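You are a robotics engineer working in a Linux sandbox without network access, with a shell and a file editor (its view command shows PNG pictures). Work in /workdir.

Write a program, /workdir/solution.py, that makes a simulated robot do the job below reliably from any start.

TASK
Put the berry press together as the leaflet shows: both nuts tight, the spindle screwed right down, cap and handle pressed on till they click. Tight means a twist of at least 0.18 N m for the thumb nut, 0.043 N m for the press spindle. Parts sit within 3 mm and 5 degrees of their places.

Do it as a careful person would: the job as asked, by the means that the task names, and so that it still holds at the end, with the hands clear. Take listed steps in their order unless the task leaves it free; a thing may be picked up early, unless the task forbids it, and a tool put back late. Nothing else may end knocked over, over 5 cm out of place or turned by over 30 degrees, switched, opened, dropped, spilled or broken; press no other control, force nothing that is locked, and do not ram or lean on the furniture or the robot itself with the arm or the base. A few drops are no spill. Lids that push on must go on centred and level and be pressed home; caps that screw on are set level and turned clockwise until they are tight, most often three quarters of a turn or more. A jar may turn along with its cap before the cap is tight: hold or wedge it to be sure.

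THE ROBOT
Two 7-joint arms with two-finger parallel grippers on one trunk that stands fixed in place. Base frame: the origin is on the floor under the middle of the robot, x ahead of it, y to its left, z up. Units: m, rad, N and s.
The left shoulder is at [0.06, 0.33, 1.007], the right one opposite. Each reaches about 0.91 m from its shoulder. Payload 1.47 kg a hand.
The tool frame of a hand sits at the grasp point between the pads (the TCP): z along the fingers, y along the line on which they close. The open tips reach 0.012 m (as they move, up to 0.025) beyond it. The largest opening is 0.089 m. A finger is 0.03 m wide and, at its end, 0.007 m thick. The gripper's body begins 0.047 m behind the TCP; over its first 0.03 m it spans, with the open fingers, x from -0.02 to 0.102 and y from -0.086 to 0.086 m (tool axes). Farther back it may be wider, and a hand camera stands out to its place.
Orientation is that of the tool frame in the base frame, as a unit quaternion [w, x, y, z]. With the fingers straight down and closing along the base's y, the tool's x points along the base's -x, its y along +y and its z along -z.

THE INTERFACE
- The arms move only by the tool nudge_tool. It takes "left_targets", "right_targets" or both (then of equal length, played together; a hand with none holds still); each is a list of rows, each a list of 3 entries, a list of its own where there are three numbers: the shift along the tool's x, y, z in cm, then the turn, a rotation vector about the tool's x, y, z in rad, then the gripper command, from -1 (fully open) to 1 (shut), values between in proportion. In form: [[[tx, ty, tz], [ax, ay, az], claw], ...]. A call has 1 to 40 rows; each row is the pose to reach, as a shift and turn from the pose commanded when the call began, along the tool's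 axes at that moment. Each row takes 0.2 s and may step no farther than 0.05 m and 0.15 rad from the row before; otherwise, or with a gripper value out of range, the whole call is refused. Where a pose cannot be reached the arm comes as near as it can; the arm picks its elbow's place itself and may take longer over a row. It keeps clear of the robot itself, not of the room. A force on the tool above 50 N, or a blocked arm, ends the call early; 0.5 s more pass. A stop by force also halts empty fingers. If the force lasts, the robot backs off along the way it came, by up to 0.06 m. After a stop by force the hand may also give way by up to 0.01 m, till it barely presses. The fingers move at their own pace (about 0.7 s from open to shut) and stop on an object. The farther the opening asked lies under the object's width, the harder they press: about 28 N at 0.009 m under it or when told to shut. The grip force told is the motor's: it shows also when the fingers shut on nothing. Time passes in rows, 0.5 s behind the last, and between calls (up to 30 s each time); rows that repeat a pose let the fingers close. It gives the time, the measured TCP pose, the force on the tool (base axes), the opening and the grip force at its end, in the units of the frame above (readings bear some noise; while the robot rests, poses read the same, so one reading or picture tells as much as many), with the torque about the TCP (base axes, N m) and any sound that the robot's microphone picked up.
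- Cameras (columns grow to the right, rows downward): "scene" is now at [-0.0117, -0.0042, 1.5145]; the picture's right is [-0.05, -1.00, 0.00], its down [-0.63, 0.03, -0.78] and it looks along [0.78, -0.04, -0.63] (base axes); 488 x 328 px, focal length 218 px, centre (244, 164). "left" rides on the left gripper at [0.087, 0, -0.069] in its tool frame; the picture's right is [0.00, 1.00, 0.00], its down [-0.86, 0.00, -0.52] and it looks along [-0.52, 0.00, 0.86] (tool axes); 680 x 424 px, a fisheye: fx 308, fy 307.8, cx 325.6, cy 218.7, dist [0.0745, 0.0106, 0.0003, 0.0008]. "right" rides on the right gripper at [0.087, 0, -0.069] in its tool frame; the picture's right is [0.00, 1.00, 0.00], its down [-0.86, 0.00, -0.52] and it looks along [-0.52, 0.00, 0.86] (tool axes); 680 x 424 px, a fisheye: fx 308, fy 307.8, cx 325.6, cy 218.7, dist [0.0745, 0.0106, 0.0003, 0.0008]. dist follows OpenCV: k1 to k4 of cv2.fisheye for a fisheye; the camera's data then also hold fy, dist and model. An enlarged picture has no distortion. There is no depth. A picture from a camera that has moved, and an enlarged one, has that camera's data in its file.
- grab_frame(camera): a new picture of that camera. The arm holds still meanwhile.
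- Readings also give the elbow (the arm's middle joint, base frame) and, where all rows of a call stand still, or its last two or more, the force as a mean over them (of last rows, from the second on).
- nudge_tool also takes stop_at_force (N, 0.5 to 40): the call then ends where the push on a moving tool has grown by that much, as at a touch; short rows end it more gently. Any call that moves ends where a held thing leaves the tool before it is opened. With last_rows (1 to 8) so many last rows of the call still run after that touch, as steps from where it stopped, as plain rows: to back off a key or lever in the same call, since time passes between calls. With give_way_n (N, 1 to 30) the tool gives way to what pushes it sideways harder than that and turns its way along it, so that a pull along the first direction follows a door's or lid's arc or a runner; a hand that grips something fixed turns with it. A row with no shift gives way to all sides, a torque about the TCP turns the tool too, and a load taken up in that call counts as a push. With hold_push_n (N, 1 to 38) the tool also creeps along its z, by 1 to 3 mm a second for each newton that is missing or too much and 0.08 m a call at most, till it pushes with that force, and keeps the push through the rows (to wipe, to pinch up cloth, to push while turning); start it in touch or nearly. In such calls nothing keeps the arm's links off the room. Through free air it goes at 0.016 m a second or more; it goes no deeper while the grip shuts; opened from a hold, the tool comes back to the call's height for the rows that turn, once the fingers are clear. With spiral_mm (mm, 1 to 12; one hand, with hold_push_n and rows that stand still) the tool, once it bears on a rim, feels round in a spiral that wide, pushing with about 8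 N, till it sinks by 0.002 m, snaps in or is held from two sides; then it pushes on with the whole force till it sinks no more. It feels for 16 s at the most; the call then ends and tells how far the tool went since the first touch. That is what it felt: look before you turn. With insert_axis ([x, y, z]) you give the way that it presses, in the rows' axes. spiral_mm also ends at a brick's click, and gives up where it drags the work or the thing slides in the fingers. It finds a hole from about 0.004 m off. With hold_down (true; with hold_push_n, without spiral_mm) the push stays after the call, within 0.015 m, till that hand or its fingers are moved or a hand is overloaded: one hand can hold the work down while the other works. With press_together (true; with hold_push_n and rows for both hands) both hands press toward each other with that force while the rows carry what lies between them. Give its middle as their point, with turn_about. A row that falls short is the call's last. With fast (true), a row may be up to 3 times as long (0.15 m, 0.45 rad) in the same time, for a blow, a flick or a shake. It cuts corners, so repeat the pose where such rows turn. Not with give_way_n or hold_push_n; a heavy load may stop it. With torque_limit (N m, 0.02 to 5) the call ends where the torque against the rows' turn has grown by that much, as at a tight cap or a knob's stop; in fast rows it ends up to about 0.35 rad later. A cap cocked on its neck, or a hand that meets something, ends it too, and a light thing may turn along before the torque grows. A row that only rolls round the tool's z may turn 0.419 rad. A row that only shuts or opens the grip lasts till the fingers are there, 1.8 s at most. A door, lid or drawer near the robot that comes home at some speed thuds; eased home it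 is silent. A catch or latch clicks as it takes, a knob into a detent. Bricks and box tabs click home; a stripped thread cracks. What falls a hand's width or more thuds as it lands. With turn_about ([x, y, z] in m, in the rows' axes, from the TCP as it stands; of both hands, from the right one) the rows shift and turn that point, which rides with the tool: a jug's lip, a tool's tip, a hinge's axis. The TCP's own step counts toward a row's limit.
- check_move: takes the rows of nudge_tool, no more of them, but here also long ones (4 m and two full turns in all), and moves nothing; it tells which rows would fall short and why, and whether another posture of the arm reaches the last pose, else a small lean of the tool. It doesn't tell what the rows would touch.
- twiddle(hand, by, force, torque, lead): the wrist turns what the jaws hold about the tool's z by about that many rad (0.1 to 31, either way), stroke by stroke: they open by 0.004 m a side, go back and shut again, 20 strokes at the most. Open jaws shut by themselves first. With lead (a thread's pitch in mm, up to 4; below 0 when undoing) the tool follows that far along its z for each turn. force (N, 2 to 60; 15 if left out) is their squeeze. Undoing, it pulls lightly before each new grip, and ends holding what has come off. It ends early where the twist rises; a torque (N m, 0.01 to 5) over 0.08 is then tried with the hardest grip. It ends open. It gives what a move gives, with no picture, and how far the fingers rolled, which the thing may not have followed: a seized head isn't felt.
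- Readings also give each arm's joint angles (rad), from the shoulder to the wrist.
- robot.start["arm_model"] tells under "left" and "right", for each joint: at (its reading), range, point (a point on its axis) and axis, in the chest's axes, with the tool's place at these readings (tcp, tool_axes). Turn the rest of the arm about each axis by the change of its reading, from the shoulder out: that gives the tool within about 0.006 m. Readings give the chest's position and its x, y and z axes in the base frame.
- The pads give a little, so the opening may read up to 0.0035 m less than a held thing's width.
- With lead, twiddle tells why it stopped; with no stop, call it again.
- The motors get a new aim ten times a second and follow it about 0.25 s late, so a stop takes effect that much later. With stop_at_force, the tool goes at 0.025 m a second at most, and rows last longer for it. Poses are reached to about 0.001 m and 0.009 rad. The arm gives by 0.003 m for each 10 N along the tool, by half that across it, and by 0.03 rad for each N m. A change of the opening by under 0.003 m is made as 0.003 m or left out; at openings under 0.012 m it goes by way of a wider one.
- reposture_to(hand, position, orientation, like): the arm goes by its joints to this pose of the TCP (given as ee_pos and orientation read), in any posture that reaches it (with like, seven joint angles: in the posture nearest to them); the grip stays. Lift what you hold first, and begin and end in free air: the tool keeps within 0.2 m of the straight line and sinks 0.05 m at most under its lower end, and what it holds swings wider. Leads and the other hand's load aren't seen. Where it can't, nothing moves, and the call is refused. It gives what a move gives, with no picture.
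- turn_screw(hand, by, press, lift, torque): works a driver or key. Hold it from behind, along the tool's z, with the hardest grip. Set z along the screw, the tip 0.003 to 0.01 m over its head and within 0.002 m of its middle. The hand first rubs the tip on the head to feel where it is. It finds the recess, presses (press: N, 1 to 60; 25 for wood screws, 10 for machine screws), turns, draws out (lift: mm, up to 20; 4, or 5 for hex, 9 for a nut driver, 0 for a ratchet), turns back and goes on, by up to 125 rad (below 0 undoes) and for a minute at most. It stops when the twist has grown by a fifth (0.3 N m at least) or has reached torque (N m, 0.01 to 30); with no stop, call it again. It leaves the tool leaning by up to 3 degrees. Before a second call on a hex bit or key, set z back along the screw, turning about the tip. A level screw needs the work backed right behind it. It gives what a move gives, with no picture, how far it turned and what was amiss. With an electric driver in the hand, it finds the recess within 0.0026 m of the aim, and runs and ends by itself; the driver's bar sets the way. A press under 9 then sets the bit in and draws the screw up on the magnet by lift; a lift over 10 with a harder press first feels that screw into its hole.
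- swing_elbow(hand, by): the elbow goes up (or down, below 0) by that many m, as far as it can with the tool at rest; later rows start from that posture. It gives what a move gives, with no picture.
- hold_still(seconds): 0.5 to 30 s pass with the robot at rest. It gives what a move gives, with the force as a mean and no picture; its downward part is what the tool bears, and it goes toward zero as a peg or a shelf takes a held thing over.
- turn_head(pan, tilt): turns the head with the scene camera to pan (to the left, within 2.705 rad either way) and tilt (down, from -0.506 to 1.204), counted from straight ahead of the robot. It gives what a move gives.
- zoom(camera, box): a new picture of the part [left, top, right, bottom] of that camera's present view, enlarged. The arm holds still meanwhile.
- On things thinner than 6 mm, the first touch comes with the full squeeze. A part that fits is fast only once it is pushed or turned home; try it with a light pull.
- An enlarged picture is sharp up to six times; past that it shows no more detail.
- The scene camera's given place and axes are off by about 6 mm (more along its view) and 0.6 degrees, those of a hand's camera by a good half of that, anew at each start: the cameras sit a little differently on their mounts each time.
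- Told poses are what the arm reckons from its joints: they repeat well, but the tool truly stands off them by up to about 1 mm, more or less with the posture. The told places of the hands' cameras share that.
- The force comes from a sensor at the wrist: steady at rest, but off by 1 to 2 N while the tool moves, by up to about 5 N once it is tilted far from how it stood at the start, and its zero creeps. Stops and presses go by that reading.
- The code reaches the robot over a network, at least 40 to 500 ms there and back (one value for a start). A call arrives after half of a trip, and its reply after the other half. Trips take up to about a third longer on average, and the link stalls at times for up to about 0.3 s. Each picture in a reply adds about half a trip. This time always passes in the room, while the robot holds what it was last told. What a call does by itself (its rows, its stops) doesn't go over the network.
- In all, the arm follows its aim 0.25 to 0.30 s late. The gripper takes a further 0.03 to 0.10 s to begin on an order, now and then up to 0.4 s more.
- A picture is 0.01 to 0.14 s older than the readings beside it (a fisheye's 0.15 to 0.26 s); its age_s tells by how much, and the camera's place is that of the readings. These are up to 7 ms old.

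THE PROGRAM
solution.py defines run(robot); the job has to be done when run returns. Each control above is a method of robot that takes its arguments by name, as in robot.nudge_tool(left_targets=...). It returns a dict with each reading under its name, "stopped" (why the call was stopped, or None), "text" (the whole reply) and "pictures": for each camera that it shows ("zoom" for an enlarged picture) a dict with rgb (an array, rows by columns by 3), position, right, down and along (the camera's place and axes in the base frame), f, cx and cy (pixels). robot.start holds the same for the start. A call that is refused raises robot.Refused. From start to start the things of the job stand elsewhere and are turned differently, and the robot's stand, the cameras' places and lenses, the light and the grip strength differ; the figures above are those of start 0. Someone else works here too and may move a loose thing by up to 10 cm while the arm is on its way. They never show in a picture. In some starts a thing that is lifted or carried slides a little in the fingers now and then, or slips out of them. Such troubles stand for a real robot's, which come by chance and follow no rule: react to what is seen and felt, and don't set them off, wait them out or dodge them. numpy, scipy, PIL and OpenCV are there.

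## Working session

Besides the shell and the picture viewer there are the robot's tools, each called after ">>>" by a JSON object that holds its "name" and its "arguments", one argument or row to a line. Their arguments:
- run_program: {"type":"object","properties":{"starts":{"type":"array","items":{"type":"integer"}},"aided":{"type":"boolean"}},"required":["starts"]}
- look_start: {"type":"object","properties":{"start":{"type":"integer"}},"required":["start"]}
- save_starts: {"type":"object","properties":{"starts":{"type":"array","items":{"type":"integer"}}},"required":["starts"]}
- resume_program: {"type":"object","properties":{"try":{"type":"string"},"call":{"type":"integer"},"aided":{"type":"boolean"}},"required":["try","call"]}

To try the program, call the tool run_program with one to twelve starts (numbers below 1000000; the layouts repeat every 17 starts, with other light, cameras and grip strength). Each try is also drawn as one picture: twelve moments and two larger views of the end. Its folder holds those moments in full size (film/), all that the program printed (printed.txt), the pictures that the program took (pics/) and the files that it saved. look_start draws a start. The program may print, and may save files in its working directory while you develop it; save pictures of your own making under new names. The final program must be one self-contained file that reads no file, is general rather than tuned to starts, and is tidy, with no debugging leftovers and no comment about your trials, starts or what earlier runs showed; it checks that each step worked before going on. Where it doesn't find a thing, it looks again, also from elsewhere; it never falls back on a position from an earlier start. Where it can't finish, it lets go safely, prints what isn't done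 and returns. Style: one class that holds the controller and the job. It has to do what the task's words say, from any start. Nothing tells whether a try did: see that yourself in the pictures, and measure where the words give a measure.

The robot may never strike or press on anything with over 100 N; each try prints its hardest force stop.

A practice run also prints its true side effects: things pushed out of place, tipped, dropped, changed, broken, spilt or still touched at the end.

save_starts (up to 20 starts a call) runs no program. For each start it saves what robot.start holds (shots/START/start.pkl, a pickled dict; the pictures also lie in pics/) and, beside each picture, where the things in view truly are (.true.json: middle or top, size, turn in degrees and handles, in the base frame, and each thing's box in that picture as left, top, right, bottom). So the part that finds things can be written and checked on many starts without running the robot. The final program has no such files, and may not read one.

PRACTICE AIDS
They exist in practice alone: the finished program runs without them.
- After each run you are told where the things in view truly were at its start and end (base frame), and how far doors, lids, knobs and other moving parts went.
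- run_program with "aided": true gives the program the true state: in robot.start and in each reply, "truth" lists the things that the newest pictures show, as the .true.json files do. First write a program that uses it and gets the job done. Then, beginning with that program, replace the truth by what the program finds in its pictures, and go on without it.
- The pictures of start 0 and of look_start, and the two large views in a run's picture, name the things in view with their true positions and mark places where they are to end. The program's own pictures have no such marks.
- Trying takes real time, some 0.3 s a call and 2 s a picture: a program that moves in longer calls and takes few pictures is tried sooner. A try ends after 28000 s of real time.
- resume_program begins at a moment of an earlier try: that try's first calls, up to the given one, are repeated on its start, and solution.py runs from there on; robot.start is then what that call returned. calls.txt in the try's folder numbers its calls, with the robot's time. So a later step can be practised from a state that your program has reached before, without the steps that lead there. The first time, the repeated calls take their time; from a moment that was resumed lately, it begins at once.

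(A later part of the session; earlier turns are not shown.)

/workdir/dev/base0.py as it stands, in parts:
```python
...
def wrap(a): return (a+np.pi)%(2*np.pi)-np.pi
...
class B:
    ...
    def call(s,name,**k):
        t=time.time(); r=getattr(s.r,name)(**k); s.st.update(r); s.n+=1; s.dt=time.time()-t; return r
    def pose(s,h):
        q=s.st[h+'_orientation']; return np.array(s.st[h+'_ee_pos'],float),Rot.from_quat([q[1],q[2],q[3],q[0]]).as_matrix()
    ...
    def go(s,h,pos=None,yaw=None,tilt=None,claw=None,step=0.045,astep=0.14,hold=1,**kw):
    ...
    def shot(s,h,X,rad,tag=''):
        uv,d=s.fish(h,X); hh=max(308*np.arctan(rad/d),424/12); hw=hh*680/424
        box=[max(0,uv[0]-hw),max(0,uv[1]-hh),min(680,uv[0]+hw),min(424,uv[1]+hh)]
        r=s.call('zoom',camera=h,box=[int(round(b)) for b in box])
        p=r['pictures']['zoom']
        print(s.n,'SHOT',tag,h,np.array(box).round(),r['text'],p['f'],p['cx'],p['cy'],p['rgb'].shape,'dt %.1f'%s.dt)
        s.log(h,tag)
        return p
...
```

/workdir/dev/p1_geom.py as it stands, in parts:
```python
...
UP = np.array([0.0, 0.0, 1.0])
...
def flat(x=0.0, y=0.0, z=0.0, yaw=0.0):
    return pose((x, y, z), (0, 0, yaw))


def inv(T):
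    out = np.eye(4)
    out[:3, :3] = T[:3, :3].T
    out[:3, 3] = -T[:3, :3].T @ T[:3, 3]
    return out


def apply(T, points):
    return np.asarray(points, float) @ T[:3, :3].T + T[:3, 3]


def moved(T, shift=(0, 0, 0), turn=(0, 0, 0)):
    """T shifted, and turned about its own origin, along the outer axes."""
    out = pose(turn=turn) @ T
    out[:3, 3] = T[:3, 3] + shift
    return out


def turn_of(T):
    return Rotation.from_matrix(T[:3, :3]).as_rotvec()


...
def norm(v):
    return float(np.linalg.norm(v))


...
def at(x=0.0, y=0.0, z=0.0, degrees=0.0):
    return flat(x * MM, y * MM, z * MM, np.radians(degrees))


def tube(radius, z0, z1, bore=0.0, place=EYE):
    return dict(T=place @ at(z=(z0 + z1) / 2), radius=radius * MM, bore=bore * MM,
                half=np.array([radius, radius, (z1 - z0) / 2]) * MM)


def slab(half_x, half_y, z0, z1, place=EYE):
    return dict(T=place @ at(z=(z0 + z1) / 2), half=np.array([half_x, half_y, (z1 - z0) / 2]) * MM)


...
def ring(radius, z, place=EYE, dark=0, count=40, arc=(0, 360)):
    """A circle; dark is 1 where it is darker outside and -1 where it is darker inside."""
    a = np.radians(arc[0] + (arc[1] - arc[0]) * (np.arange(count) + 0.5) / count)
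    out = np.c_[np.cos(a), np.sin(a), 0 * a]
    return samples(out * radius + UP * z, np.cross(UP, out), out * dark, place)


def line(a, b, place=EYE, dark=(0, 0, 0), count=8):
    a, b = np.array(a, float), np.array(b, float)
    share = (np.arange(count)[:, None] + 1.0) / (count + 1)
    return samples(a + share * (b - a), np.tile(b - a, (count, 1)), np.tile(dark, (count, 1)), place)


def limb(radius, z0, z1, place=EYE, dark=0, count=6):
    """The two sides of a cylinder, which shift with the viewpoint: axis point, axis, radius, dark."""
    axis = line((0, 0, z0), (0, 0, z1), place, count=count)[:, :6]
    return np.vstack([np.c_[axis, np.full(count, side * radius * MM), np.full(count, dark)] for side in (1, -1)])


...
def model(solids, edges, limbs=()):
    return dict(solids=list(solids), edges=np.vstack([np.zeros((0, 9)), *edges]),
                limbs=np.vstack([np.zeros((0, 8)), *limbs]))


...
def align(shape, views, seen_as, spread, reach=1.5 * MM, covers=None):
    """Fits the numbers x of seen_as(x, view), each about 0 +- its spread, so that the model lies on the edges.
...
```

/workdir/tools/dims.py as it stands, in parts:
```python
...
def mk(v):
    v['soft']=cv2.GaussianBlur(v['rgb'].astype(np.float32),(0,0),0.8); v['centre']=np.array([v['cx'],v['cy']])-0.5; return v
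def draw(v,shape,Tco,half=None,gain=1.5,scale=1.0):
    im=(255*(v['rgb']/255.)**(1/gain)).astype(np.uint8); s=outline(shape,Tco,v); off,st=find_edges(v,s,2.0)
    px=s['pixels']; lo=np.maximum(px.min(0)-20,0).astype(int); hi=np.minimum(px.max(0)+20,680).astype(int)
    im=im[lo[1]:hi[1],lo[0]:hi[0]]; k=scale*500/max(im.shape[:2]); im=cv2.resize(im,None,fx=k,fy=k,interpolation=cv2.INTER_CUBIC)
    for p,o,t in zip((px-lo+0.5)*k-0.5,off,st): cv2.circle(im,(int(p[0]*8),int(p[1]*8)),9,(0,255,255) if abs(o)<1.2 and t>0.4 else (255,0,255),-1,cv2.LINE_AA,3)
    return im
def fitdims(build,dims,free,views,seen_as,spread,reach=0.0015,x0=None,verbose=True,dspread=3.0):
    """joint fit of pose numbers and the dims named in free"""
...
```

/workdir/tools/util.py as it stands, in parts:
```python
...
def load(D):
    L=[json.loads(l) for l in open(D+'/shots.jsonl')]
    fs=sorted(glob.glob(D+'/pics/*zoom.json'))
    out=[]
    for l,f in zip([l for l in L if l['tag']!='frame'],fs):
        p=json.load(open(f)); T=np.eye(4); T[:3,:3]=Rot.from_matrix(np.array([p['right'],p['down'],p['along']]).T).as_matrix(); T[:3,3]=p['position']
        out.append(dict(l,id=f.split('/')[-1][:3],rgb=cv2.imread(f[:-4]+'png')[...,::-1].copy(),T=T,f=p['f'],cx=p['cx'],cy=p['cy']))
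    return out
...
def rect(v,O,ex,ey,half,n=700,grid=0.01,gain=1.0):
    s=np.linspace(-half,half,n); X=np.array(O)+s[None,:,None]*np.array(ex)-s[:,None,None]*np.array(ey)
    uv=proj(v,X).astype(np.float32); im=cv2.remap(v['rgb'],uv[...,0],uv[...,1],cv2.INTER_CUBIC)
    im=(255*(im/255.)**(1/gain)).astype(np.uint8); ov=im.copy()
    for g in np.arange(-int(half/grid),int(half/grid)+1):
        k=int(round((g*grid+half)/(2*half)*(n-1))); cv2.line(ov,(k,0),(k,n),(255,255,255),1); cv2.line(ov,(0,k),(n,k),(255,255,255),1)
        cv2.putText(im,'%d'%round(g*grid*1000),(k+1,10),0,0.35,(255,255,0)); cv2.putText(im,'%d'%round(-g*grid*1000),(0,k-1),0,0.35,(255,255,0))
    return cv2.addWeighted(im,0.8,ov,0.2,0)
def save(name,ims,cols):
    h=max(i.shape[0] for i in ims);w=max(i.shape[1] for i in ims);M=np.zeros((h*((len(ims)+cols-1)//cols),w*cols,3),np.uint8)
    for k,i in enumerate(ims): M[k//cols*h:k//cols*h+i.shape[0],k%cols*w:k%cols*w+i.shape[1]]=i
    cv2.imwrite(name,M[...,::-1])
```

```bash
cd /workdir; cat > tools/cal16.py <<'E'
import sys; sys.path.insert(0,'tools')
from dims import *
import pickle
a=np.array([-0.5172,0,0.8559]); a/=np.linalg.norm(a); M0=np.eye(4); M0[:3,:3]=np.array([[0,1,0],[-a[2],0,a[0]],a]).T; M0[:3,3]=[0.0866,0,-0.0692]
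V=[mk(v) for v in load('runs/006_start16') if v['tag'] in('pan','finger')]
X={h:pickle.load(open(f'/tmp/m_{h}_tcp.pkl','rb')) for h in('left','right')}
for v in V:
    x=X[v['hand']]; v['tool']=v['T']@inv(M0); v['tool'][:3,3]=v['pos']; v['mount']=moved(M0,x[4:7],x[7:10]); v['T']=v['tool']@v['mount']; v['pan']=flat(x[0],x[1],x[2]-0.072,x[3])
P=[v for v in V if v['tag']=='pan']
def starE(d):
    E=[]
    for k in range(8):
        A=at(degrees=45*k)
        for s in(1,-1): E.append(line((5,s*d['w'],d['z']),(39,s*d['w'],d['z']),A,dark=(0,-s,0)))
        E.append(line((d['L'],-.3,d['z']),(d['L'],.3,d['z']),A,dark=(-1,0,0),count=1))
    return E
S=model([],starE(dict(w=1,z=72,L=40)))
for v in P:
    x,sup=align(S,[v],lambda x,v:inv(v['T'])@moved(v['pan'],(x[0],x[1],0),(0,0,x[2])),[.01,.01,.05],reach=0.0012)
    v['pan']=moved(v['pan'],(x[0],x[1],0),(0,0,x[2]))
E
cat > /tmp/a.py <<'E'
import sys; sys.path.insert(0,'tools')
from cal16 import *
D={v['id']:v for v in P}
ims=[]
for i in ('030','035','040','097'):
    v=D[i]; T=v['pan']; ims.append(rect(v,apply(T,[0,0,0.12]),T[:3,0],UP,0.125,n=750,gain=1.3) if i in('030',) else v['rgb'])
save('v/a.png',ims,2)
E
python3 /tmp/a.py
```

```text
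(no output)
```

View /workdir/v/a.png

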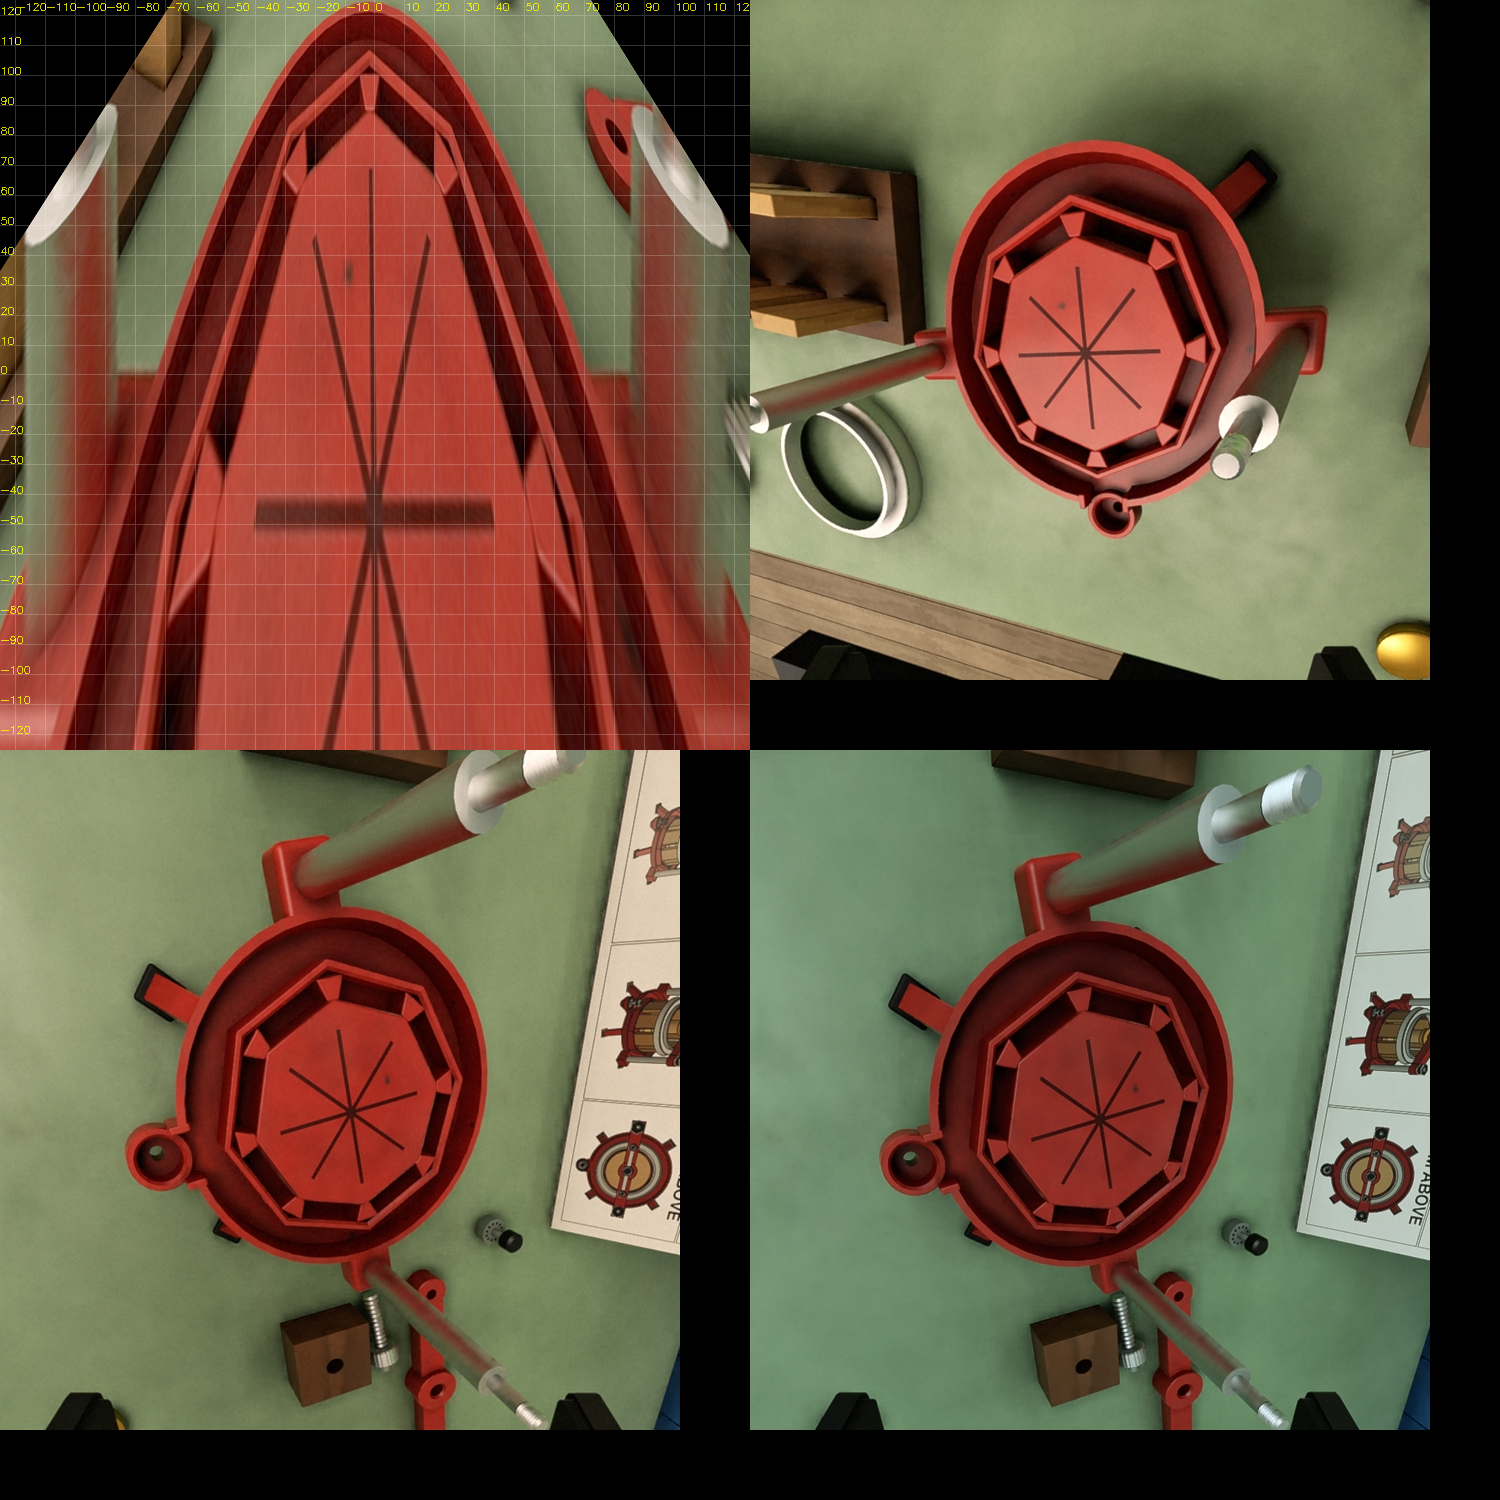

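```bash
cd /workdir; cat > /tmp/a.py <<'E'
import sys; sys.path.insert(0,'tools')
from cal16 import *
D={v['id']:v for v in P}
def loc(pairs):
    Q=[]
    for i,uv in pairs:
        v=dict(D[i]); v['T']=inv(v['pan'])@v['T']; Q.append((v,np.array(uv,float)))
    X,r=tri(Q); print(X*1000,r)
loc([('035',(1226-750,465)),('097',(1306-750,786-750))])
loc([('035',(1249-750,424)),('040',(490,1381-750))])
loc([('035',(1226-750,465)),('040',(537,1421-750))])
def pan(d):
    E=starE(dict(w=1,z=72,L=40)); S=[]; Lm=[]
    E+=[ring(d['ro'],d['zr'],arc=(-78,258),count=90),ring(d['ri'],d['zr'],arc=(-78,258),dark=-1,count=90)]
    S+=[tube(d['ro'],50,d['zr'],d['ri']),tube(84,48,54),tube(64,54,70)]
    for k in range(8):
        A=at(degrees=22.5+45*k)
        E+=[line((d['ao'],-24,d['zo']),(d['ao'],24,d['zo']),A,dark=(1,0,0)),line((d['ai'],-16,72),(d['ai'],16,72),A,dark=(1,0,0))]
    A=at(0,-d['sy'])
    E+=[ring(d['so'],d['sz'],A,arc=(150,390)),ring(d['si'],d['sz'],A,dark=-1),ring(d['sh'],d['sb'],A,dark=1,count=16)]
    S+=[tube(d['so'],d['sb'],d['sz'],d['si']-.5,A)]
    for s in (1,-1):
        A=at(s*d['px'])
        S+=[tube(d['pr'],70,d['pz'],0,A),tube(d['tr'],d['pz'],d['tz'],0,A),slab(13,12,48,68,A)]
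        E+=[ring(d['pr'],d['pz'],A,dark=1,count=24),ring(d['tt'],d['tz'],A,count=16)]
        Lm+=[limb(d['tr'],d['tz']-13,d['tz']-1,A),limb(d['sr'],d['pz']+2,d['tz']-14,A)]
    return model(S,E,Lm)
d=dict(ro=87.5,ri=83.5,zr=70,ao=64.5,zo=72,ai=49,sy=102,so=14.5,si=11.5,sz=58,sh=3.5,sb=42,px=101,pr=8,pz=188,tr=4,tz=222,tt=3.3,sr=3.8)
Q=[v for v in P if v['hand']=='right']+[v for v in P if v['hand']=='left']
x,d=fitdims(pan,d,list(d),Q,lambda x,v:inv(v['T'])@v['pan'],[1e-6],reach=0.002)
save('v/a.png',[draw(D[i],pan(d),inv(D[i]['T'])@D[i]['pan'],gain=1.2,scale=1.5) for i in('035','097')],2)
E
python3 /tmp/a.py
```

```text
[ -0.9033  -9.338  210.0846] [array([-308.9,   -0.4]), array([-56.4, 417.7])]
[100.2921  -0.4756 188.2763] [array([0.5, 0.7]), array([ 0.3, -0.5])]
[ 99.3677  -0.5235 218.7126] [array([-1.2, -1.8]), array([-0.6,  1. ])]
[('007', 0.74, 0.61), ('010', 0.77, 0.64), ('012', 0.81, 0.59), ('015', 0.77, 0.66), ('017', 0.82, 0.63), ('020', 0.8, 0.67), ('022', 0.75, 0.67), ('025', 0.75, 0.62), ('027', 0.77, 0.67), ('030', 0.87, 0.67), ('032', 0.87, 0.47), ('035', 0.81, 0.62), ('037', 0.77, 0.63), ('040', 0.77, 0.61), ('043', 0.74, 0.75), ('065', 0.76, 0.77), ('068', 0.68, 0.79), ('070', 0.79, 0.66), ('073', 0.59, 0.81), ('075', 0.56, 0.79), ('077', 0.78, 0.55), ('080', 0.78, 0.47), ('082', 0.8, 0.54), ('085', 0.78, 0.52), ('087', 0.82, 0.68), ('090', 0.72, 0.74), ('092', 0.71, 0.79), ('094', 0.71, 0.78), ('097', 0.75, 0.65), ('099', 0.77, 0.61)]
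{'ro': (87.92, 0.03), 'ri': (83.75, 0.03), 'zr': (68.37, 0.08), 'ao': (63.71, 0.03), 'zo': (71.59, 0.11), 'ai': (48.62, 0.02), 'sy': (100.04, 0.05), 'so': (15.71, 0.04), 'si': (12.59, 0.04), 'sz': (57.34, 0.12), 'sh': (4.96, 0.09), 'sb': (47.63, 0.36), 'px': (99.89, 0.02), 'pr': (8.02, 0.03), 'pz': (189.67, 0.06), 'tr': (3.94, 0.04), 'tz': (221.7, 0.09), 'tt': (3.04, 0.03), 'sr': (3.85, 0.03)}
```

View /workdir/v/a.png

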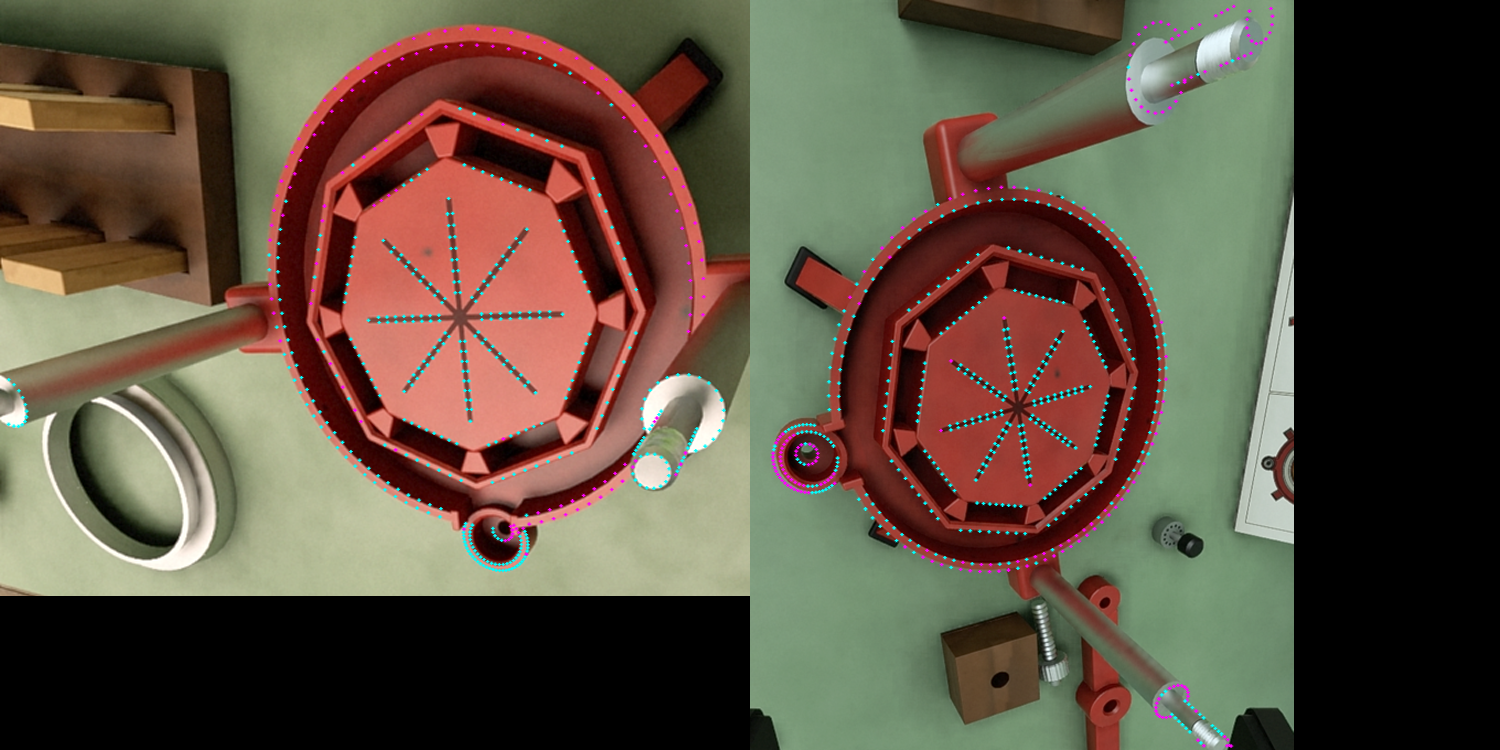

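```bash
cd /workdir; cat > tools/panm.py <<'E'
from cal16 import *
def pan(d):
    E=starE(dict(w=1,z=72,L=d['L'])); S=[]; Lm=[]
    E+=[ring(d['ro'],d['zr'],arc=(-78,258),count=90),ring(d['ri'],d['zr'],arc=(-78,258),dark=-1,count=90)]
    S+=[tube(d['ro'],50,d['zr'],d['ri']),tube(84,48,54),tube(64,54,70)]
    for k in range(8):
        A=at(degrees=22.5+45*k)
        E+=[line((d['ao'],-24,d['zo']),(d['ao'],24,d['zo']),A,dark=(1,0,0)),line((d['ai'],-16,72),(d['ai'],16,72),A,dark=(1,0,0))]
    A=at(0,-d['sy'])
    E+=[ring(d['so'],d['sz'],A,arc=(150,390)),ring(d['si'],d['sz'],A,dark=-1),ring(d['sh'],d['sb'],A,dark=1,count=16)]
    S+=[tube(d['so'],d['sb'],d['sz'],d['si']-.5,A)]
    for s in (1,-1):
        A=at(s*d['px'])
        S+=[tube(d['pr'],70,d['pz'],0,A),tube(d['tr'],d['pz'],d['tz'],0,A),slab(13,12,48,68,A)]
        E+=[ring(d['pr'],d['pz'],A,dark=1,count=24),ring(d['tt'],d['tz'],A,count=16)]
        Lm+=[limb(d['tr'],d['tz']-13,d['tz']-1,A),limb(d['sr'],d['pz']+2,d['tz']-14,A),limb(d['pr'],80,185,A,count=10)]
    return model(S,E,Lm)
d=dict(L=40,ro=88,ri=84,zr=68.4,ao=63.7,zo=71.6,ai=48.6,sy=100,so=15.7,si=12.6,sz=57.3,sh=3.5,sb=42,px=100,pr=8,pz=190,tr=4,tz=222,tt=3.1,sr=3.9)
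E
cat > /tmp/a.py <<'E'
import sys; sys.path.insert(0,'tools')
from panm import *
for it in range(3):
    M=pan(d)
    for v in P:
        for reach in (0.004,0.0015):
            f=lambda x,v:inv(v['T'])@moved(v['pan']@at(z=72),x[:3],x[3:])@at(z=-72)
            x,sup=align(M,[v],f,[.01]*3+[.03]*3,reach=reach); v['pan']=v['T']@f(x,v)
        v['sup']=sup
    x,d=fitdims(pan,d,[k for k in d if k not in('px',)],P,lambda x,v:inv(v['T'])@v['pan'],[1e-6],reach=0.0015,verbose=it==2)
for v in P: print(v['id'],v['hand'],(apply(v['pan'],[0,0,.072])*1000).round(2),np.degrees(turn_of(v['pan']@flat(yaw=np.radians(84)))).round(2),round(v['sup'],2))
pickle.dump((d,[(v['hand'],v['tool'],inv(v['T'])@v['pan'],v['q']) for v in P]),open('/tmp/pv.pkl','wb'))
D={v['id']:v for v in P}
save('v/a.png',[draw(D[i],pan(d),inv(D[i]['T'])@D[i]['pan'],gain=1.2,scale=1.3) for i in('035','097')],2)
E
python3 /tmp/a.py
```

```text
[('007', 0.95, 0.27), ('010', 0.89, 0.28), ('012', 0.91, 0.31), ('015', 0.92, 0.3), ('017', 0.94, 0.31), ('020', 0.94, 0.3), ('022', 0.94, 0.28), ('025', 0.92, 0.26), ('027', 0.91, 0.29), ('030', 0.93, 0.25), ('032', 0.95, 0.32), ('035', 0.96, 0.32), ('037', 0.94, 0.28), ('040', 0.89, 0.32), ('043', 0.92, 0.33), ('065', 0.95, 0.26), ('068', 0.94, 0.25), ('070', 0.92, 0.3), ('073', 0.88, 0.28), ('075', 0.9, 0.34), ('077', 0.91, 0.29), ('080', 0.93, 0.28), ('082', 0.92, 0.28), ('085', 0.92, 0.3), ('087', 0.95, 0.22), ('090', 0.95, 0.31), ('092', 0.95, 0.31), ('094', 0.95, 0.3), ('097', 0.88, 0.33), ('099', 0.93, 0.33)]
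{'L': (39.75, 0.05), 'ro': (88.29, 0.02), 'ri': (84.18, 0.02), 'zr': (68.03, 0.05), 'ao': (63.89, 0.02), 'zo': (71.68, 0.07), 'ai': (48.75, 0.02), 'sy': (99.34, 0.04), 'so': (15.77, 0.03), 'si': (12.71, 0.03), 'sz': (57.95, 0.09), 'sh': (2.85, 0.07), 'sb': (35.57, 0.39), 'pr': (7.99, 0.01), 'pz': (188.03, 0.04), 'tr': (3.92, 0.02), 'tz': (219.85, 0.05), 'tt': (2.98, 0.02), 'sr': (3.86, 0.02)}
007 right [604.26 -26.26 813.69] [ 0.09 -0.22  0.03] 0.94
010 right [604.05 -25.84 813.59] [ 0.29  0.1  -0.03] 0.89
012 right [603.57 -25.89 813.67] [ 0.13  0.33 -0.01] 0.9
015 right [604.18 -26.8  813.83] [-0.24 -0.1   0.04] 0.92
017 right [603.5  -26.75 813.78] [-0.27  0.17 -0.01] 0.94
020 right [603.62 -26.59 814.38] [-0.28  0.13 -0.07] 0.94
022 right [604.6  -26.4  814.37] [-0.1  -0.16 -0.02] 0.94
025 right [604.44 -26.   814.42] [ 0.29  0.02 -0.01] 0.92
027 right [603.64 -25.96 814.44] [0.16 0.27 0.08] 0.91
030 right [603.95 -26.33 813.77] [0.13 0.12 0.07] 0.93
032 right [604.31 -26.39 812.41] [ 0.04 -0.32 -0.01] 0.95
035 right [604.48 -27.01 814.24] [-0.23 -0.1   0.11] 0.96
037 right [604.66 -25.87 814.  ] [ 0.38 -0.24 -0.03] 0.94
040 right [603.59 -25.83 813.84] [0.31 0.33 0.06] 0.89
043 right [603.46 -26.65 814.26] [-0.19  0.11  0.  ] 0.93
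065 left [602.64 -26.23 810.06] [ 0.16 -0.32 -0.17] 0.95
068 left [603.52 -25.06 809.89] [-0.32  0.04 -0.19] 0.94
070 left [604.71 -25.71 810.44] [-0.11  0.49 -0.13] 0.93
073 left [603.41 -27.08 809.73] [ 0.51 -0.06 -0.2 ] 0.88
075 left [604.29 -26.75 809.74] [ 0.52  0.26 -0.16] 0.89
077 left [603.95 -26.72 810.62] [ 0.51  0.31 -0.08] 0.91
080 left [603.3  -26.57 811.1 ] [ 0.4  -0.19 -0.14] 0.94
082 left [603.25 -25.81 810.47] [-0.25 -0.13 -0.18] 0.92
085 left [604.21 -25.78 810.54] [-0.17  0.42 -0.17] 0.93
087 left [603.88 -26.22 809.91] [ 0.12 -0.02 -0.16] 0.95
090 left [602.95 -26.25 810.56] [-0.03 -0.55 -0.1 ] 0.95
092 left [602.88 -26.06 810.18] [ 0.   -0.44 -0.13] 0.95
094 left [603.07 -27.15 810.2 ] [ 0.32 -0.43 -0.18] 0.94
097 left [604.49 -27.19 810.39] [ 0.6   0.2  -0.01] 0.88
099 left [604.78 -25.23 810.57] [-0.27  0.25 -0.29] 0.93
```

```bash
cd /workdir; cat > /tmp/b.py <<'E'
import sys; sys.path.insert(0,'tools')
from dims import *
import pickle
from scipy.optimize import least_squares
a=np.array([-0.5172,0,0.8559]); a/=np.linalg.norm(a); M0=np.eye(4); M0[:3,:3]=np.array([[0,1,0],[-a[2],0,a[0]],a]).T; M0[:3,3]=[0.0866,0,-0.0692]
d,L=pickle.load(open('/tmp/pv.pkl','rb'))
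for h in('right','left'):
    Q=[l for l in L if l[0]==h]
    def res(x):
        r=[]
        for _,tool,Tco,q in Q:
            T=Tco@at(z=72); T[:3,3]*=1+x[12]
            W=tool@moved(M0,x[6:9],x[9:12])@T; ref=moved(flat(yaw=np.radians(-84)),x[:3],x[3:6])
            r+=[(W[:3,3]-ref[:3,3])*1000,turn_of(W@inv(ref))*200]
        return np.concatenate(r)
    s=least_squares(res,np.r_[.605,-.027,.812,np.zeros(10)],x_scale=1e-3)
    print(h,s.x[:3],np.degrees(s.x[3:6]),s.x[6:9]*1000,np.degrees(s.x[9:12]),s.x[12])
    print(s.fun.reshape(-1,6).T.round(2))
    pickle.dump(s.x,open(f'/tmp/mm_{h}.pkl','wb'))
E
python3 /tmp/b.py
```

```text
right [ 0.6043 -0.0262  0.8124] [0.0021 0.0941 0.1373] [ 0.8747  0.1533 -0.3274] [-0.151  -0.2955 -0.2125] 0.006796766926924172
[[ 0.02 -0.02 -0.14  0.2  -0.16  0.12  0.07  0.13  0.32  0.04 -0.45 -0.08  0.16 -0.1  -0.12]
 [ 0.12  0.18  0.18 -0.16 -0.24  0.32  0.32 -0.3  -0.08 -0.05 -0.11 -0.11 -0.03  0.07 -0.11]
 [-0.18 -0.05  0.25  0.04  0.24  0.15 -0.16  0.02  0.34 -0.22 -1.43  0.41  0.12  0.    0.45]
 [ 0.02  0.15  0.17 -0.21 -0.16 -0.19 -0.07  0.19  0.24 -0.01 -0.08 -1.1   1.01  0.15 -0.11]
 [-0.28 -0.04 -0.01 -0.09 -0.05 -0.2  -0.07  0.   -0.19  0.92 -0.63 -0.11 -0.25  0.61  0.41]
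 [ 0.08 -0.14 -0.07  0.12 -0.07 -0.29 -0.11 -0.08  0.24  0.07 -0.02  0.62 -0.4  -0.2   0.25]]
left [ 0.6042 -0.0262  0.8121] [ 0.132   0.1097 -0.0158] [ 4.7544  0.5866 -5.4548] [-0.1417 -0.2256  0.0783] 0.007135949941246907
[[ 0.06  0.02  0.03  0.21 -0.09 -0.02 -0.08 -0.24  0.15  0.06  0.09  0.03 -0.01 -0.24  0.03]
 [-0.14  0.   -0.12  0.11  0.32 -0.23 -0.16  0.04  0.15  0.   -0.02  0.17 -0.24  0.08  0.03]
 [-0.29 -0.31  0.75 -0.18  0.21  0.38  0.26 -0.56  0.08 -0.18  0.18 -0.2  -0.28 -0.03  0.17]
 [ 0.23 -0.15 -0.07  0.    0.2   0.14  0.11 -0.1  -0.16 -0.12 -0.39 -0.27  0.78  0.1  -0.28]
 [-0.04  0.02  0.11  0.04 -0.34 -0.18  0.14 -0.04 -0.06  0.99 -0.84 -0.47 -0.35  0.55  0.47]
 [-0.01 -0.09  0.14 -0.11  0.03  0.31  0.08 -0.06 -0.01  0.04  0.21  0.12 -0.67 -0.07  0.1 ]]
```

```bash
cd /workdir; cat > /tmp/a.py <<'E'
import sys; sys.path.insert(0,'tools')
from dims import *
import pickle
a=np.array([-0.5172,0,0.8559]); a/=np.linalg.norm(a); M0=np.eye(4); M0[:3,:3]=np.array([[0,1,0],[-a[2],0,a[0]],a]).T; M0[:3,3]=[0.0866,0,-0.0692]
x=pickle.load(open('/tmp/mm_right.pkl','rb')); M=moved(M0,x[6:9],x[9:12])
V=[mk(v) for v in load('runs/006_start16') if v['tag']=='finger']
for v in V: v['T']=M
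ims=[rect(V[i],[0.015,0,0],[0,1,0],[0,0,1],0.04 if i else 0.06,n=600,grid=0.005 if i else .01,gain=2.0) for i in (0,3,4)]
ims.append(rect(V[0],[0,0.0444,0],[1,0,0],[0,0,1],0.04,n=600,grid=0.005,gain=2.0))
save('v/a.png',ims,2)
E
python3 /tmp/a.py
```

```text
(no output)
```

View /workdir/v/a.png

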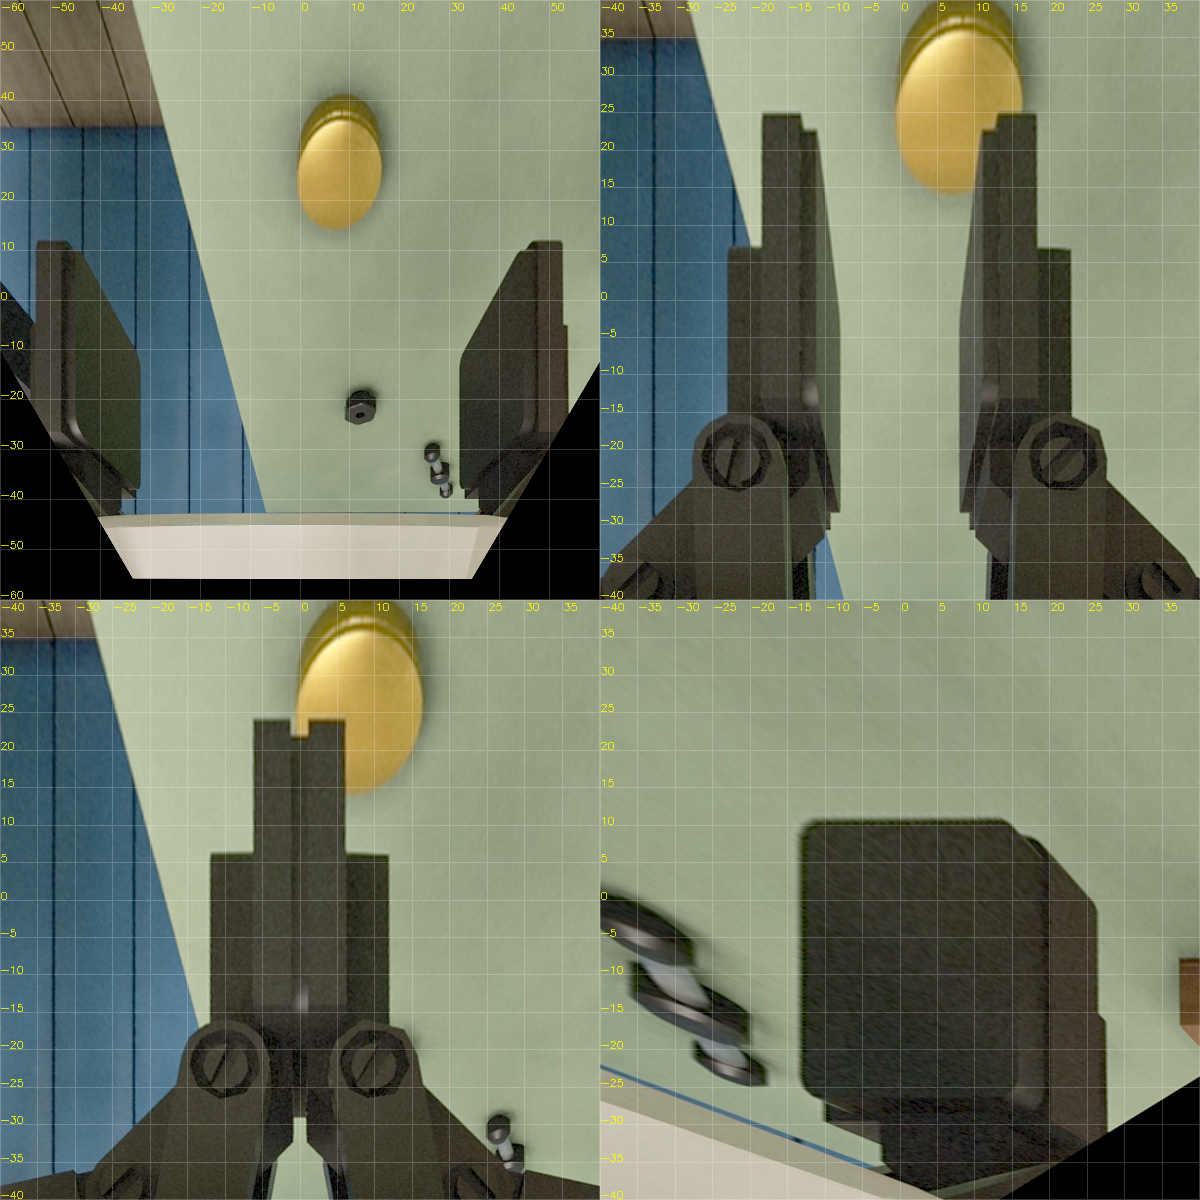

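```bash
cd /workdir; cat > dev/e4.py <<'E'
def run(robot):
    b=B(robot); h='right'
    b.go('left',[0.35,0.45,1.1],2.8,(0,0))
    b.go(h,[0.50,-0.1,1.05],0.3,(0,0))
    p0,R0=b.pose(h); c=np.zeros(3); 
    def rel(d,n=1,extra=0,turn=(0,0,0)):
        nonlocal c
        d=np.array(d,float); c=c+d
        rows=[[list(d*(i+1)/n/10),list(np.array(turn)*(i+1)/n),-1] for i in range(n)]; rows+=[rows[-1]]*extra
        b.call('nudge_tool',right_targets=rows); p,R=b.pose(h)
        e=R0.T@(p-p0)*1000-c
        print('REL',d,n,extra,'err',e.round(2),(Rot.from_matrix(R0.T@R).as_rotvec()*1000).round(0),b.st['t'])
    def still(t):
        b.call('hold_still',seconds=t); p,R=b.pose(h); print('REL still',(R0.T@(p-p0)*1000-c).round(2),(Rot.from_matrix(R0.T@R).as_rotvec()*1000).round(0))
    still(0.5); still(2); rel([0,0,0]); rel([0,0,0],1,3)
    for i in range(4): rel([0.2,0,0])
    for i in range(4): rel([-0.2,0,0])
    for i in range(3): rel([0,0.5,0])
    for i in range(3): rel([0,-0.5,0])
    for i in range(3): rel([0,0,2])
    rel([0,0,30],2); still(0.5); rel([0,0,-30],2,2); still(0.5)
    rel([40,0,0],1); still(0.5); still(1); rel([-40,0,0],4); still(.5); rel([0,0,0]); rel([0,80,0],2,1); still(.5); rel([0,-80,0],2,1); still(.5)
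    for i in range(3):
        p=b.call('grab_frame',camera=h)['pictures'][h]; print('REL cam',p['position'],p['along'],b.st['right_ee_pos'])
    # pinch the rim and pull
    C=np.array([0.6043,-0.0262]); a=np.radians(-84-90+45+22.5); u=np.array([np.cos(a),np.sin(a)]); a=np.radians(-84-90+22.5); u=np.array([np.cos(a),np.sin(a)])
    P=C+u*0.087; yaw=a+np.pi/2
    yaw=wrap(yaw)
    b.go(h,[*P,1.05],yaw,(0,0),claw=0.75)
    b.go(h,[*P,0.845],yaw,(0,0),step=0.03); b.shot(h,[*P,0.81],0.04,'rim')
    b.go(h,[*P,0.825],yaw,(0,0),step=0.004,stop_at_force=4)
    b.go(h,claw=1,hold=3); b.shot(h,[*P,0.81],0.04,'rim')
    for k in range(1,5):
        b.go(h,[P[0]-0.025*k,P[1],0.825],yaw,(0,0),step=0.005); print('REL torque',b.st['right_torque'])
    b.go(h,claw=0.75,hold=3)
    b.go(h,[P[0]-0.1,P[1],1.05],yaw,(0,0))
    b.shot(h,[0.5,-0.03,0.81],0.14,'pan')
E
cat dev/base0.py dev/e4.py > solution.py
```

```text
(no output)
```

>>> {"name": "run_program", "arguments": {
  "starts": [16]
}}

```text
start 16: the program ran to its end; ended at 88 s after 54 calls; force stops 0; side effects: none; picture: runs/007_start16/film.png
truly, at the start (base frame, m): press pan middle [0.591, -0.028, 0.851], turned -84.0 degrees; spout sieve middle [0.751, -0.154, 0.76], turned -46.0 degrees; oak stave middle [0.628, 0.314, 0.793], turned -96.0 degrees; oak stave middle [0.622, 0.262, 0.793], turned -96.0 degrees; oak stave middle [0.617, 0.21, 0.793], turned -96.0 degrees; oak stave middle [0.611, 0.159, 0.793], turned -96.0 degrees; oak stave middle [0.688, 0.307, 0.793], turned -96.0 degrees; oak stave middle [0.682, 0.256, 0.793], turned -96.0 degrees; oak stave middle [0.677, 0.204, 0.793], turned -96.0 degrees; oak stave middle [0.671, 0.152, 0.793], turned -96.0 degrees;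 basket hoop middle [0.476, 0.228, 0.754], turned -148.0 degrees; press ram middle [0.456, 0.421, 0.791], turned 153.0 degrees; press yoke middle [0.693, -0.291, 0.753], turned -87.0 degrees; thrust cap middle [0.419, -0.232, 0.746], turned -144.0 degrees; thumb nut middle [0.589, -0.352, 0.748], turned 4.0 degrees; thumb nut middle [0.454, -0.392, 0.748], turned -31.0 degrees
truly, at the end (base frame, m): press pan middle [0.569, -0.032, 0.851], turned -84.0 degrees; spout sieve middle [0.751, -0.154, 0.76], turned -46.0 degrees; oak stave middle [0.628, 0.314, 0.793], turned -96.0 degrees; oak stave middle [0.622, 0.262, 0.793], turned -96.0 degrees; oak stave middle [0.617, 0.21, 0.793], turned -96.0 degrees; oak stave middle [0.611, 0.159, 0.793], turned -96.0 degrees; oak stave middle [0.688, 0.307, 0.793], turned -96.0 degrees; oak stave middle [0.682, 0.256, 0.793], turned -96.0 degrees; oak stave middle [0.677, 0.204, 0.793], turned -96.0 degrees; oak stave middle [0.671, 0.152, 0.793], turned -96.0 degrees; basket hoop middle [0.476, 0.228, 0.754], turned -148.0 degrees; press ram middle [0.456, 0.421, 0.791], turned 153.0 degrees; press yoke middle [0.693, -0.291, 0.753], turned -87.0 degrees; thrust cap middle [0.419, -0.232, 0.746], turned -144.0 degrees; thumb nut middle [0.589, -0.352, 0.748], turned 4.0 degrees; thumb nut middle [0.454, -0.392, 0.748], turned -31.0 degrees
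0.1, 0.0] op 0.0116 t 66.9 dt 2.0 []
43 right go [ 0.5278 -0.0677  0.845 ] -1.073 [0. 0.] err [ 0.4571 -1.3872 -0.5   ] [ 0.0017 -0.001   0.0011] q [ 1.115  0.452 -0.668  1.929  0.358  0.88   1.335] F [0.1, 0.0, 0.1] op 0.0116 t 69.4 dt 1.7 []
44 SHOT rim right [184. 181. 466. 357.] 2.16 times; it has an f, cx and cy of its own 663.8 341.5 216.0 (680, 680, 3) dt 1.5
45 right go [ 0.5278 -0.0677  0.825 ] -1.073 [0. 0.] err [ 0.6571 -0.0872 -0.1   ] [ 0.0017 -0.001   0.0011] q [ 1.098  0.487 -0.644  1.937  0.387  0.84   1.319] F [0.0, 0.1, 0.2] op 0.0116 t 72.1 dt 1.4 []
46 right go [ 0.5285 -0.0678  0.8249] -1.072 [0.001  0.0017] err [0.5 0.3 0.3] [ 0.0031 -0.0065 -0.0045] q [ 1.1    0.485 -0.646  1.941  0.389  0.833  1.323] F [1.5, 0.9, -0.1] op 0.0044 t 74.1 dt 1.7 []
47 SHOT rim right [172. 201. 486. 398.] 1.83 times; it has an f, cx and cy of its own 564.1 331.3 162.4 (680, 680, 3) dt 1.5
48 right go [ 0.5028 -0.0677  0.825 ] -1.073 [0. 0.] err [ 9.1571 -1.3872  5.    ] [-0.0016 -0.0223 -0.025 ] q [ 1.159  0.424 -0.672  2.021  0.347  0.794  1.386] F [16.7, 1.3, 1.6] op 0.0032 t 77.0 dt 2.6 []
REL torque [0.03, -0.36, -0.6]
stopped stopped in row 5 (right hand): the held thing left the tool; the commanded pose is now the measured one
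49 right go [ 0.4778 -0.0677  0.825 ] -1.073 [0. 0.] err [ 1.0571  0.3128 -2.8   ] [-0.0021  0.0199  0.0162] q [ 1.19   0.37  -0.66   2.1    0.33   0.791  1.381] F [0.8, -0.1, 1.5] op 0.0 t 78.7 dt 1.8 []
REL torque [0.05, 0.03, -0.01]
50 right go [ 0.4528 -0.0677  0.825 ] -1.073 [0. 0.] err [-0.3429 -0.4872  0.2   ] [-0.0024  0.0038 -0.0033] q [ 1.262  0.284 -0.686  2.206  0.267  0.737  1.473] F [0.0, 0.1, -0.3] op 0.0 t 81.0 dt 1.9 []
REL torque [-0.02, 0.01, 0.0]
51 right go [ 0.4278 -0.0677  0.825 ] -1.073 [0. 0.] err [0.1571 0.2128 0.    ] [-0.0031 -0.0052  0.0056] q [ 1.316  0.209 -0.698  2.292  0.202  0.695  1.543] F [0.3, 0.2, -0.2] op 0.0 t 83.1 dt 1.4 []
REL torque [-0.04, 0.05, -0.01]
52 right go [ 0.428  -0.0675  0.825 ] -1.068 [ 0.0052 -0.0031] err [ 0.1 -0.1 -0.1] [ 0.0089 -0.0006  0.    ] q [ 1.312  0.206 -0.695  2.297  0.209  0.688  1.534] F [0.0, 0.1, 0.0] op 0.0109 t 85.0 dt 1.2 []
53 right go [ 0.4278 -0.0677  1.05  ] -1.073 [0. 0.] err [0.5571 0.9128 0.1   ] [-0.0069  0.0041 -0.0044] q [ 1.307 -0.108 -0.649  1.894 -0.07   1.342  1.756] F [0.1, -0.1, -0.3] op 0.0109 t 87.3 dt 1.6 []
54 SHOT pan right [ 49.  13. 444. 260.] 1.24 times; it has an f, cx and cy of its own 382.7 506.1 495.6 (680, 680, 3) dt 1.3
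```

```bash
cd /workdir; D=$(ls -d runs/* | tail -1); echo $D; grep -E "REL" $D/printed.txt | cut -c1-160 | head -42
```

```text
runs/007_start16
REL still [-0.19 -0.06  0.  ] [0. 0. 0.]
REL still [-0.19 -0.06  0.  ] [0. 0. 0.]
REL [0. 0. 0.] 1 0 err [-0.19 -0.06  0.  ] [0. 0. 0.] 21.1
REL [0. 0. 0.] 1 3 err [-0.19 -0.06  0.  ] [0. 0. 0.] 22.8
REL [0.2 0.  0. ] 1 0 err [-0.39 -0.06  0.  ] [0. 0. 0.] 23.9
REL [0.2 0.  0. ] 1 0 err [-0.5  -0.03  0.  ] [0. 0. 0.] 25.0
REL [0.2 0.  0. ] 1 0 err [-0.79 -0.06  0.  ] [0. 0. 0.] 26.1
REL [0.2 0.  0. ] 1 0 err [-0.07  0.33 -0.1 ] [2. 0. 2.] 27.2
REL [-0.2  0.   0. ] 1 0 err [ 0.16  0.24 -0.1 ] [2. 0. 2.] 28.4
REL [-0.2  0.   0. ] 1 0 err [-0.33  0.13 -0.1 ] [ 2.  0. -0.] 29.4
REL [-0.2  0.   0. ] 1 0 err [-0.1   0.35 -0.1 ] [0. 0. 2.] 30.6
REL [-0.2  0.   0. ] 1 0 err [ 0.1   0.35 -0.1 ] [0. 0. 2.] 31.7
REL [0.  0.5 0. ] 1 0 err [-0.26  0.68  0.2 ] [0. 0. 2.] 32.8
REL [0.  0.5 0. ] 1 0 err [-0.33  0.05  0.2 ] [0. 0. 2.] 33.9
REL [0.  0.5 0. ] 1 0 err [-0.33 -0.45  0.2 ] [0. 0. 2.] 35.0
REL [ 0.  -0.5  0. ] 1 0 err [-0.33  0.05  0.2 ] [0. 0. 2.] 36.1
REL [ 0.  -0.5  0. ] 1 0 err [-0.33  0.55  0.2 ] [0. 0. 2.] 37.3
REL [ 0.  -0.5  0. ] 1 0 err [-0.13  0.07 -0.3 ] [ 2.  0. -0.] 38.4
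REL [0. 0. 2.] 1 0 err [ 0.01  0.   -0.  ] [2. 0. 2.] 39.5
REL [0. 0. 2.] 1 0 err [0.02 0.32 0.2 ] [2. 0. 2.] 40.6
REL [0. 0. 2.] 1 0 err [-0.07 -0.03  0.1 ] [2. 0. 2.] 41.7
REL [ 0.  0. 30.] 2 0 err [ 0.36 -0.01 -0.3 ] [2. 0. 2.] 43.0
REL still [0.02 0.09 0.2 ] [0. 0. 0.]
REL [  0.   0. -30.] 2 2 err [-0.35  0.52 -0.4 ] [ 2.  0. -0.] 46.1
REL still [-0.41  0.39 -0.3 ] [ 2.  0. -0.]
REL [40.  0.  0.] 1 0 err [ 0.47 -0.11 -0.36] [ 0. -2.  0.] 48.8
REL still [ 0.16  0.22 -0.56] [0. 0. 0.]
REL still [ 0.16  0.22 -0.46] [0. 0. 0.]
REL [-40.   0.   0.] 4 0 err [-0.52 -0.27  0.1 ] [ 2.  0. -0.] 53.9
REL still [-0.2   0.04  0.  ] [0. 0. 0.]
REL [0. 0. 0.] 1 0 err [-0.23  0.14  0.  ] [0. 0. 0.] 56.3
REL [ 0. 80.  0.] 2 1 err [-0.02  0.41 -0.95] [0. 0. 0.] 57.8
REL still [-0.06  0.19 -0.85] [ 2.  0. -0.]
REL [  0. -80.   0.] 2 1 err [-0.02 -0.53 -0.5 ] [0. 0. 0.] 60.7
REL still [-0.17 -0.06 -0.4 ] [0. 0. 2.]
REL cam [ 0.5819 -0.0734  1.1132] [-0.4961 -0.1534 -0.8546] [0.4997, -0.0999, 1.0443]
REL cam [ 0.5819 -0.0734  1.1132] [-0.4961 -0.1534 -0.8546] [0.4997, -0.0999, 1.0443]
REL cam [ 0.5819 -0.0734  1.1132] [-0.4962 -0.1534 -0.8546] [0.4997, -0.0999, 1.0443]
REL torque [0.03, -0.36, -0.6]
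REL torque [0.05, 0.03, -0.01]
REL torque [-0.02, 0.01, 0.0]
REL torque [-0.04, 0.05, -0.01]
```

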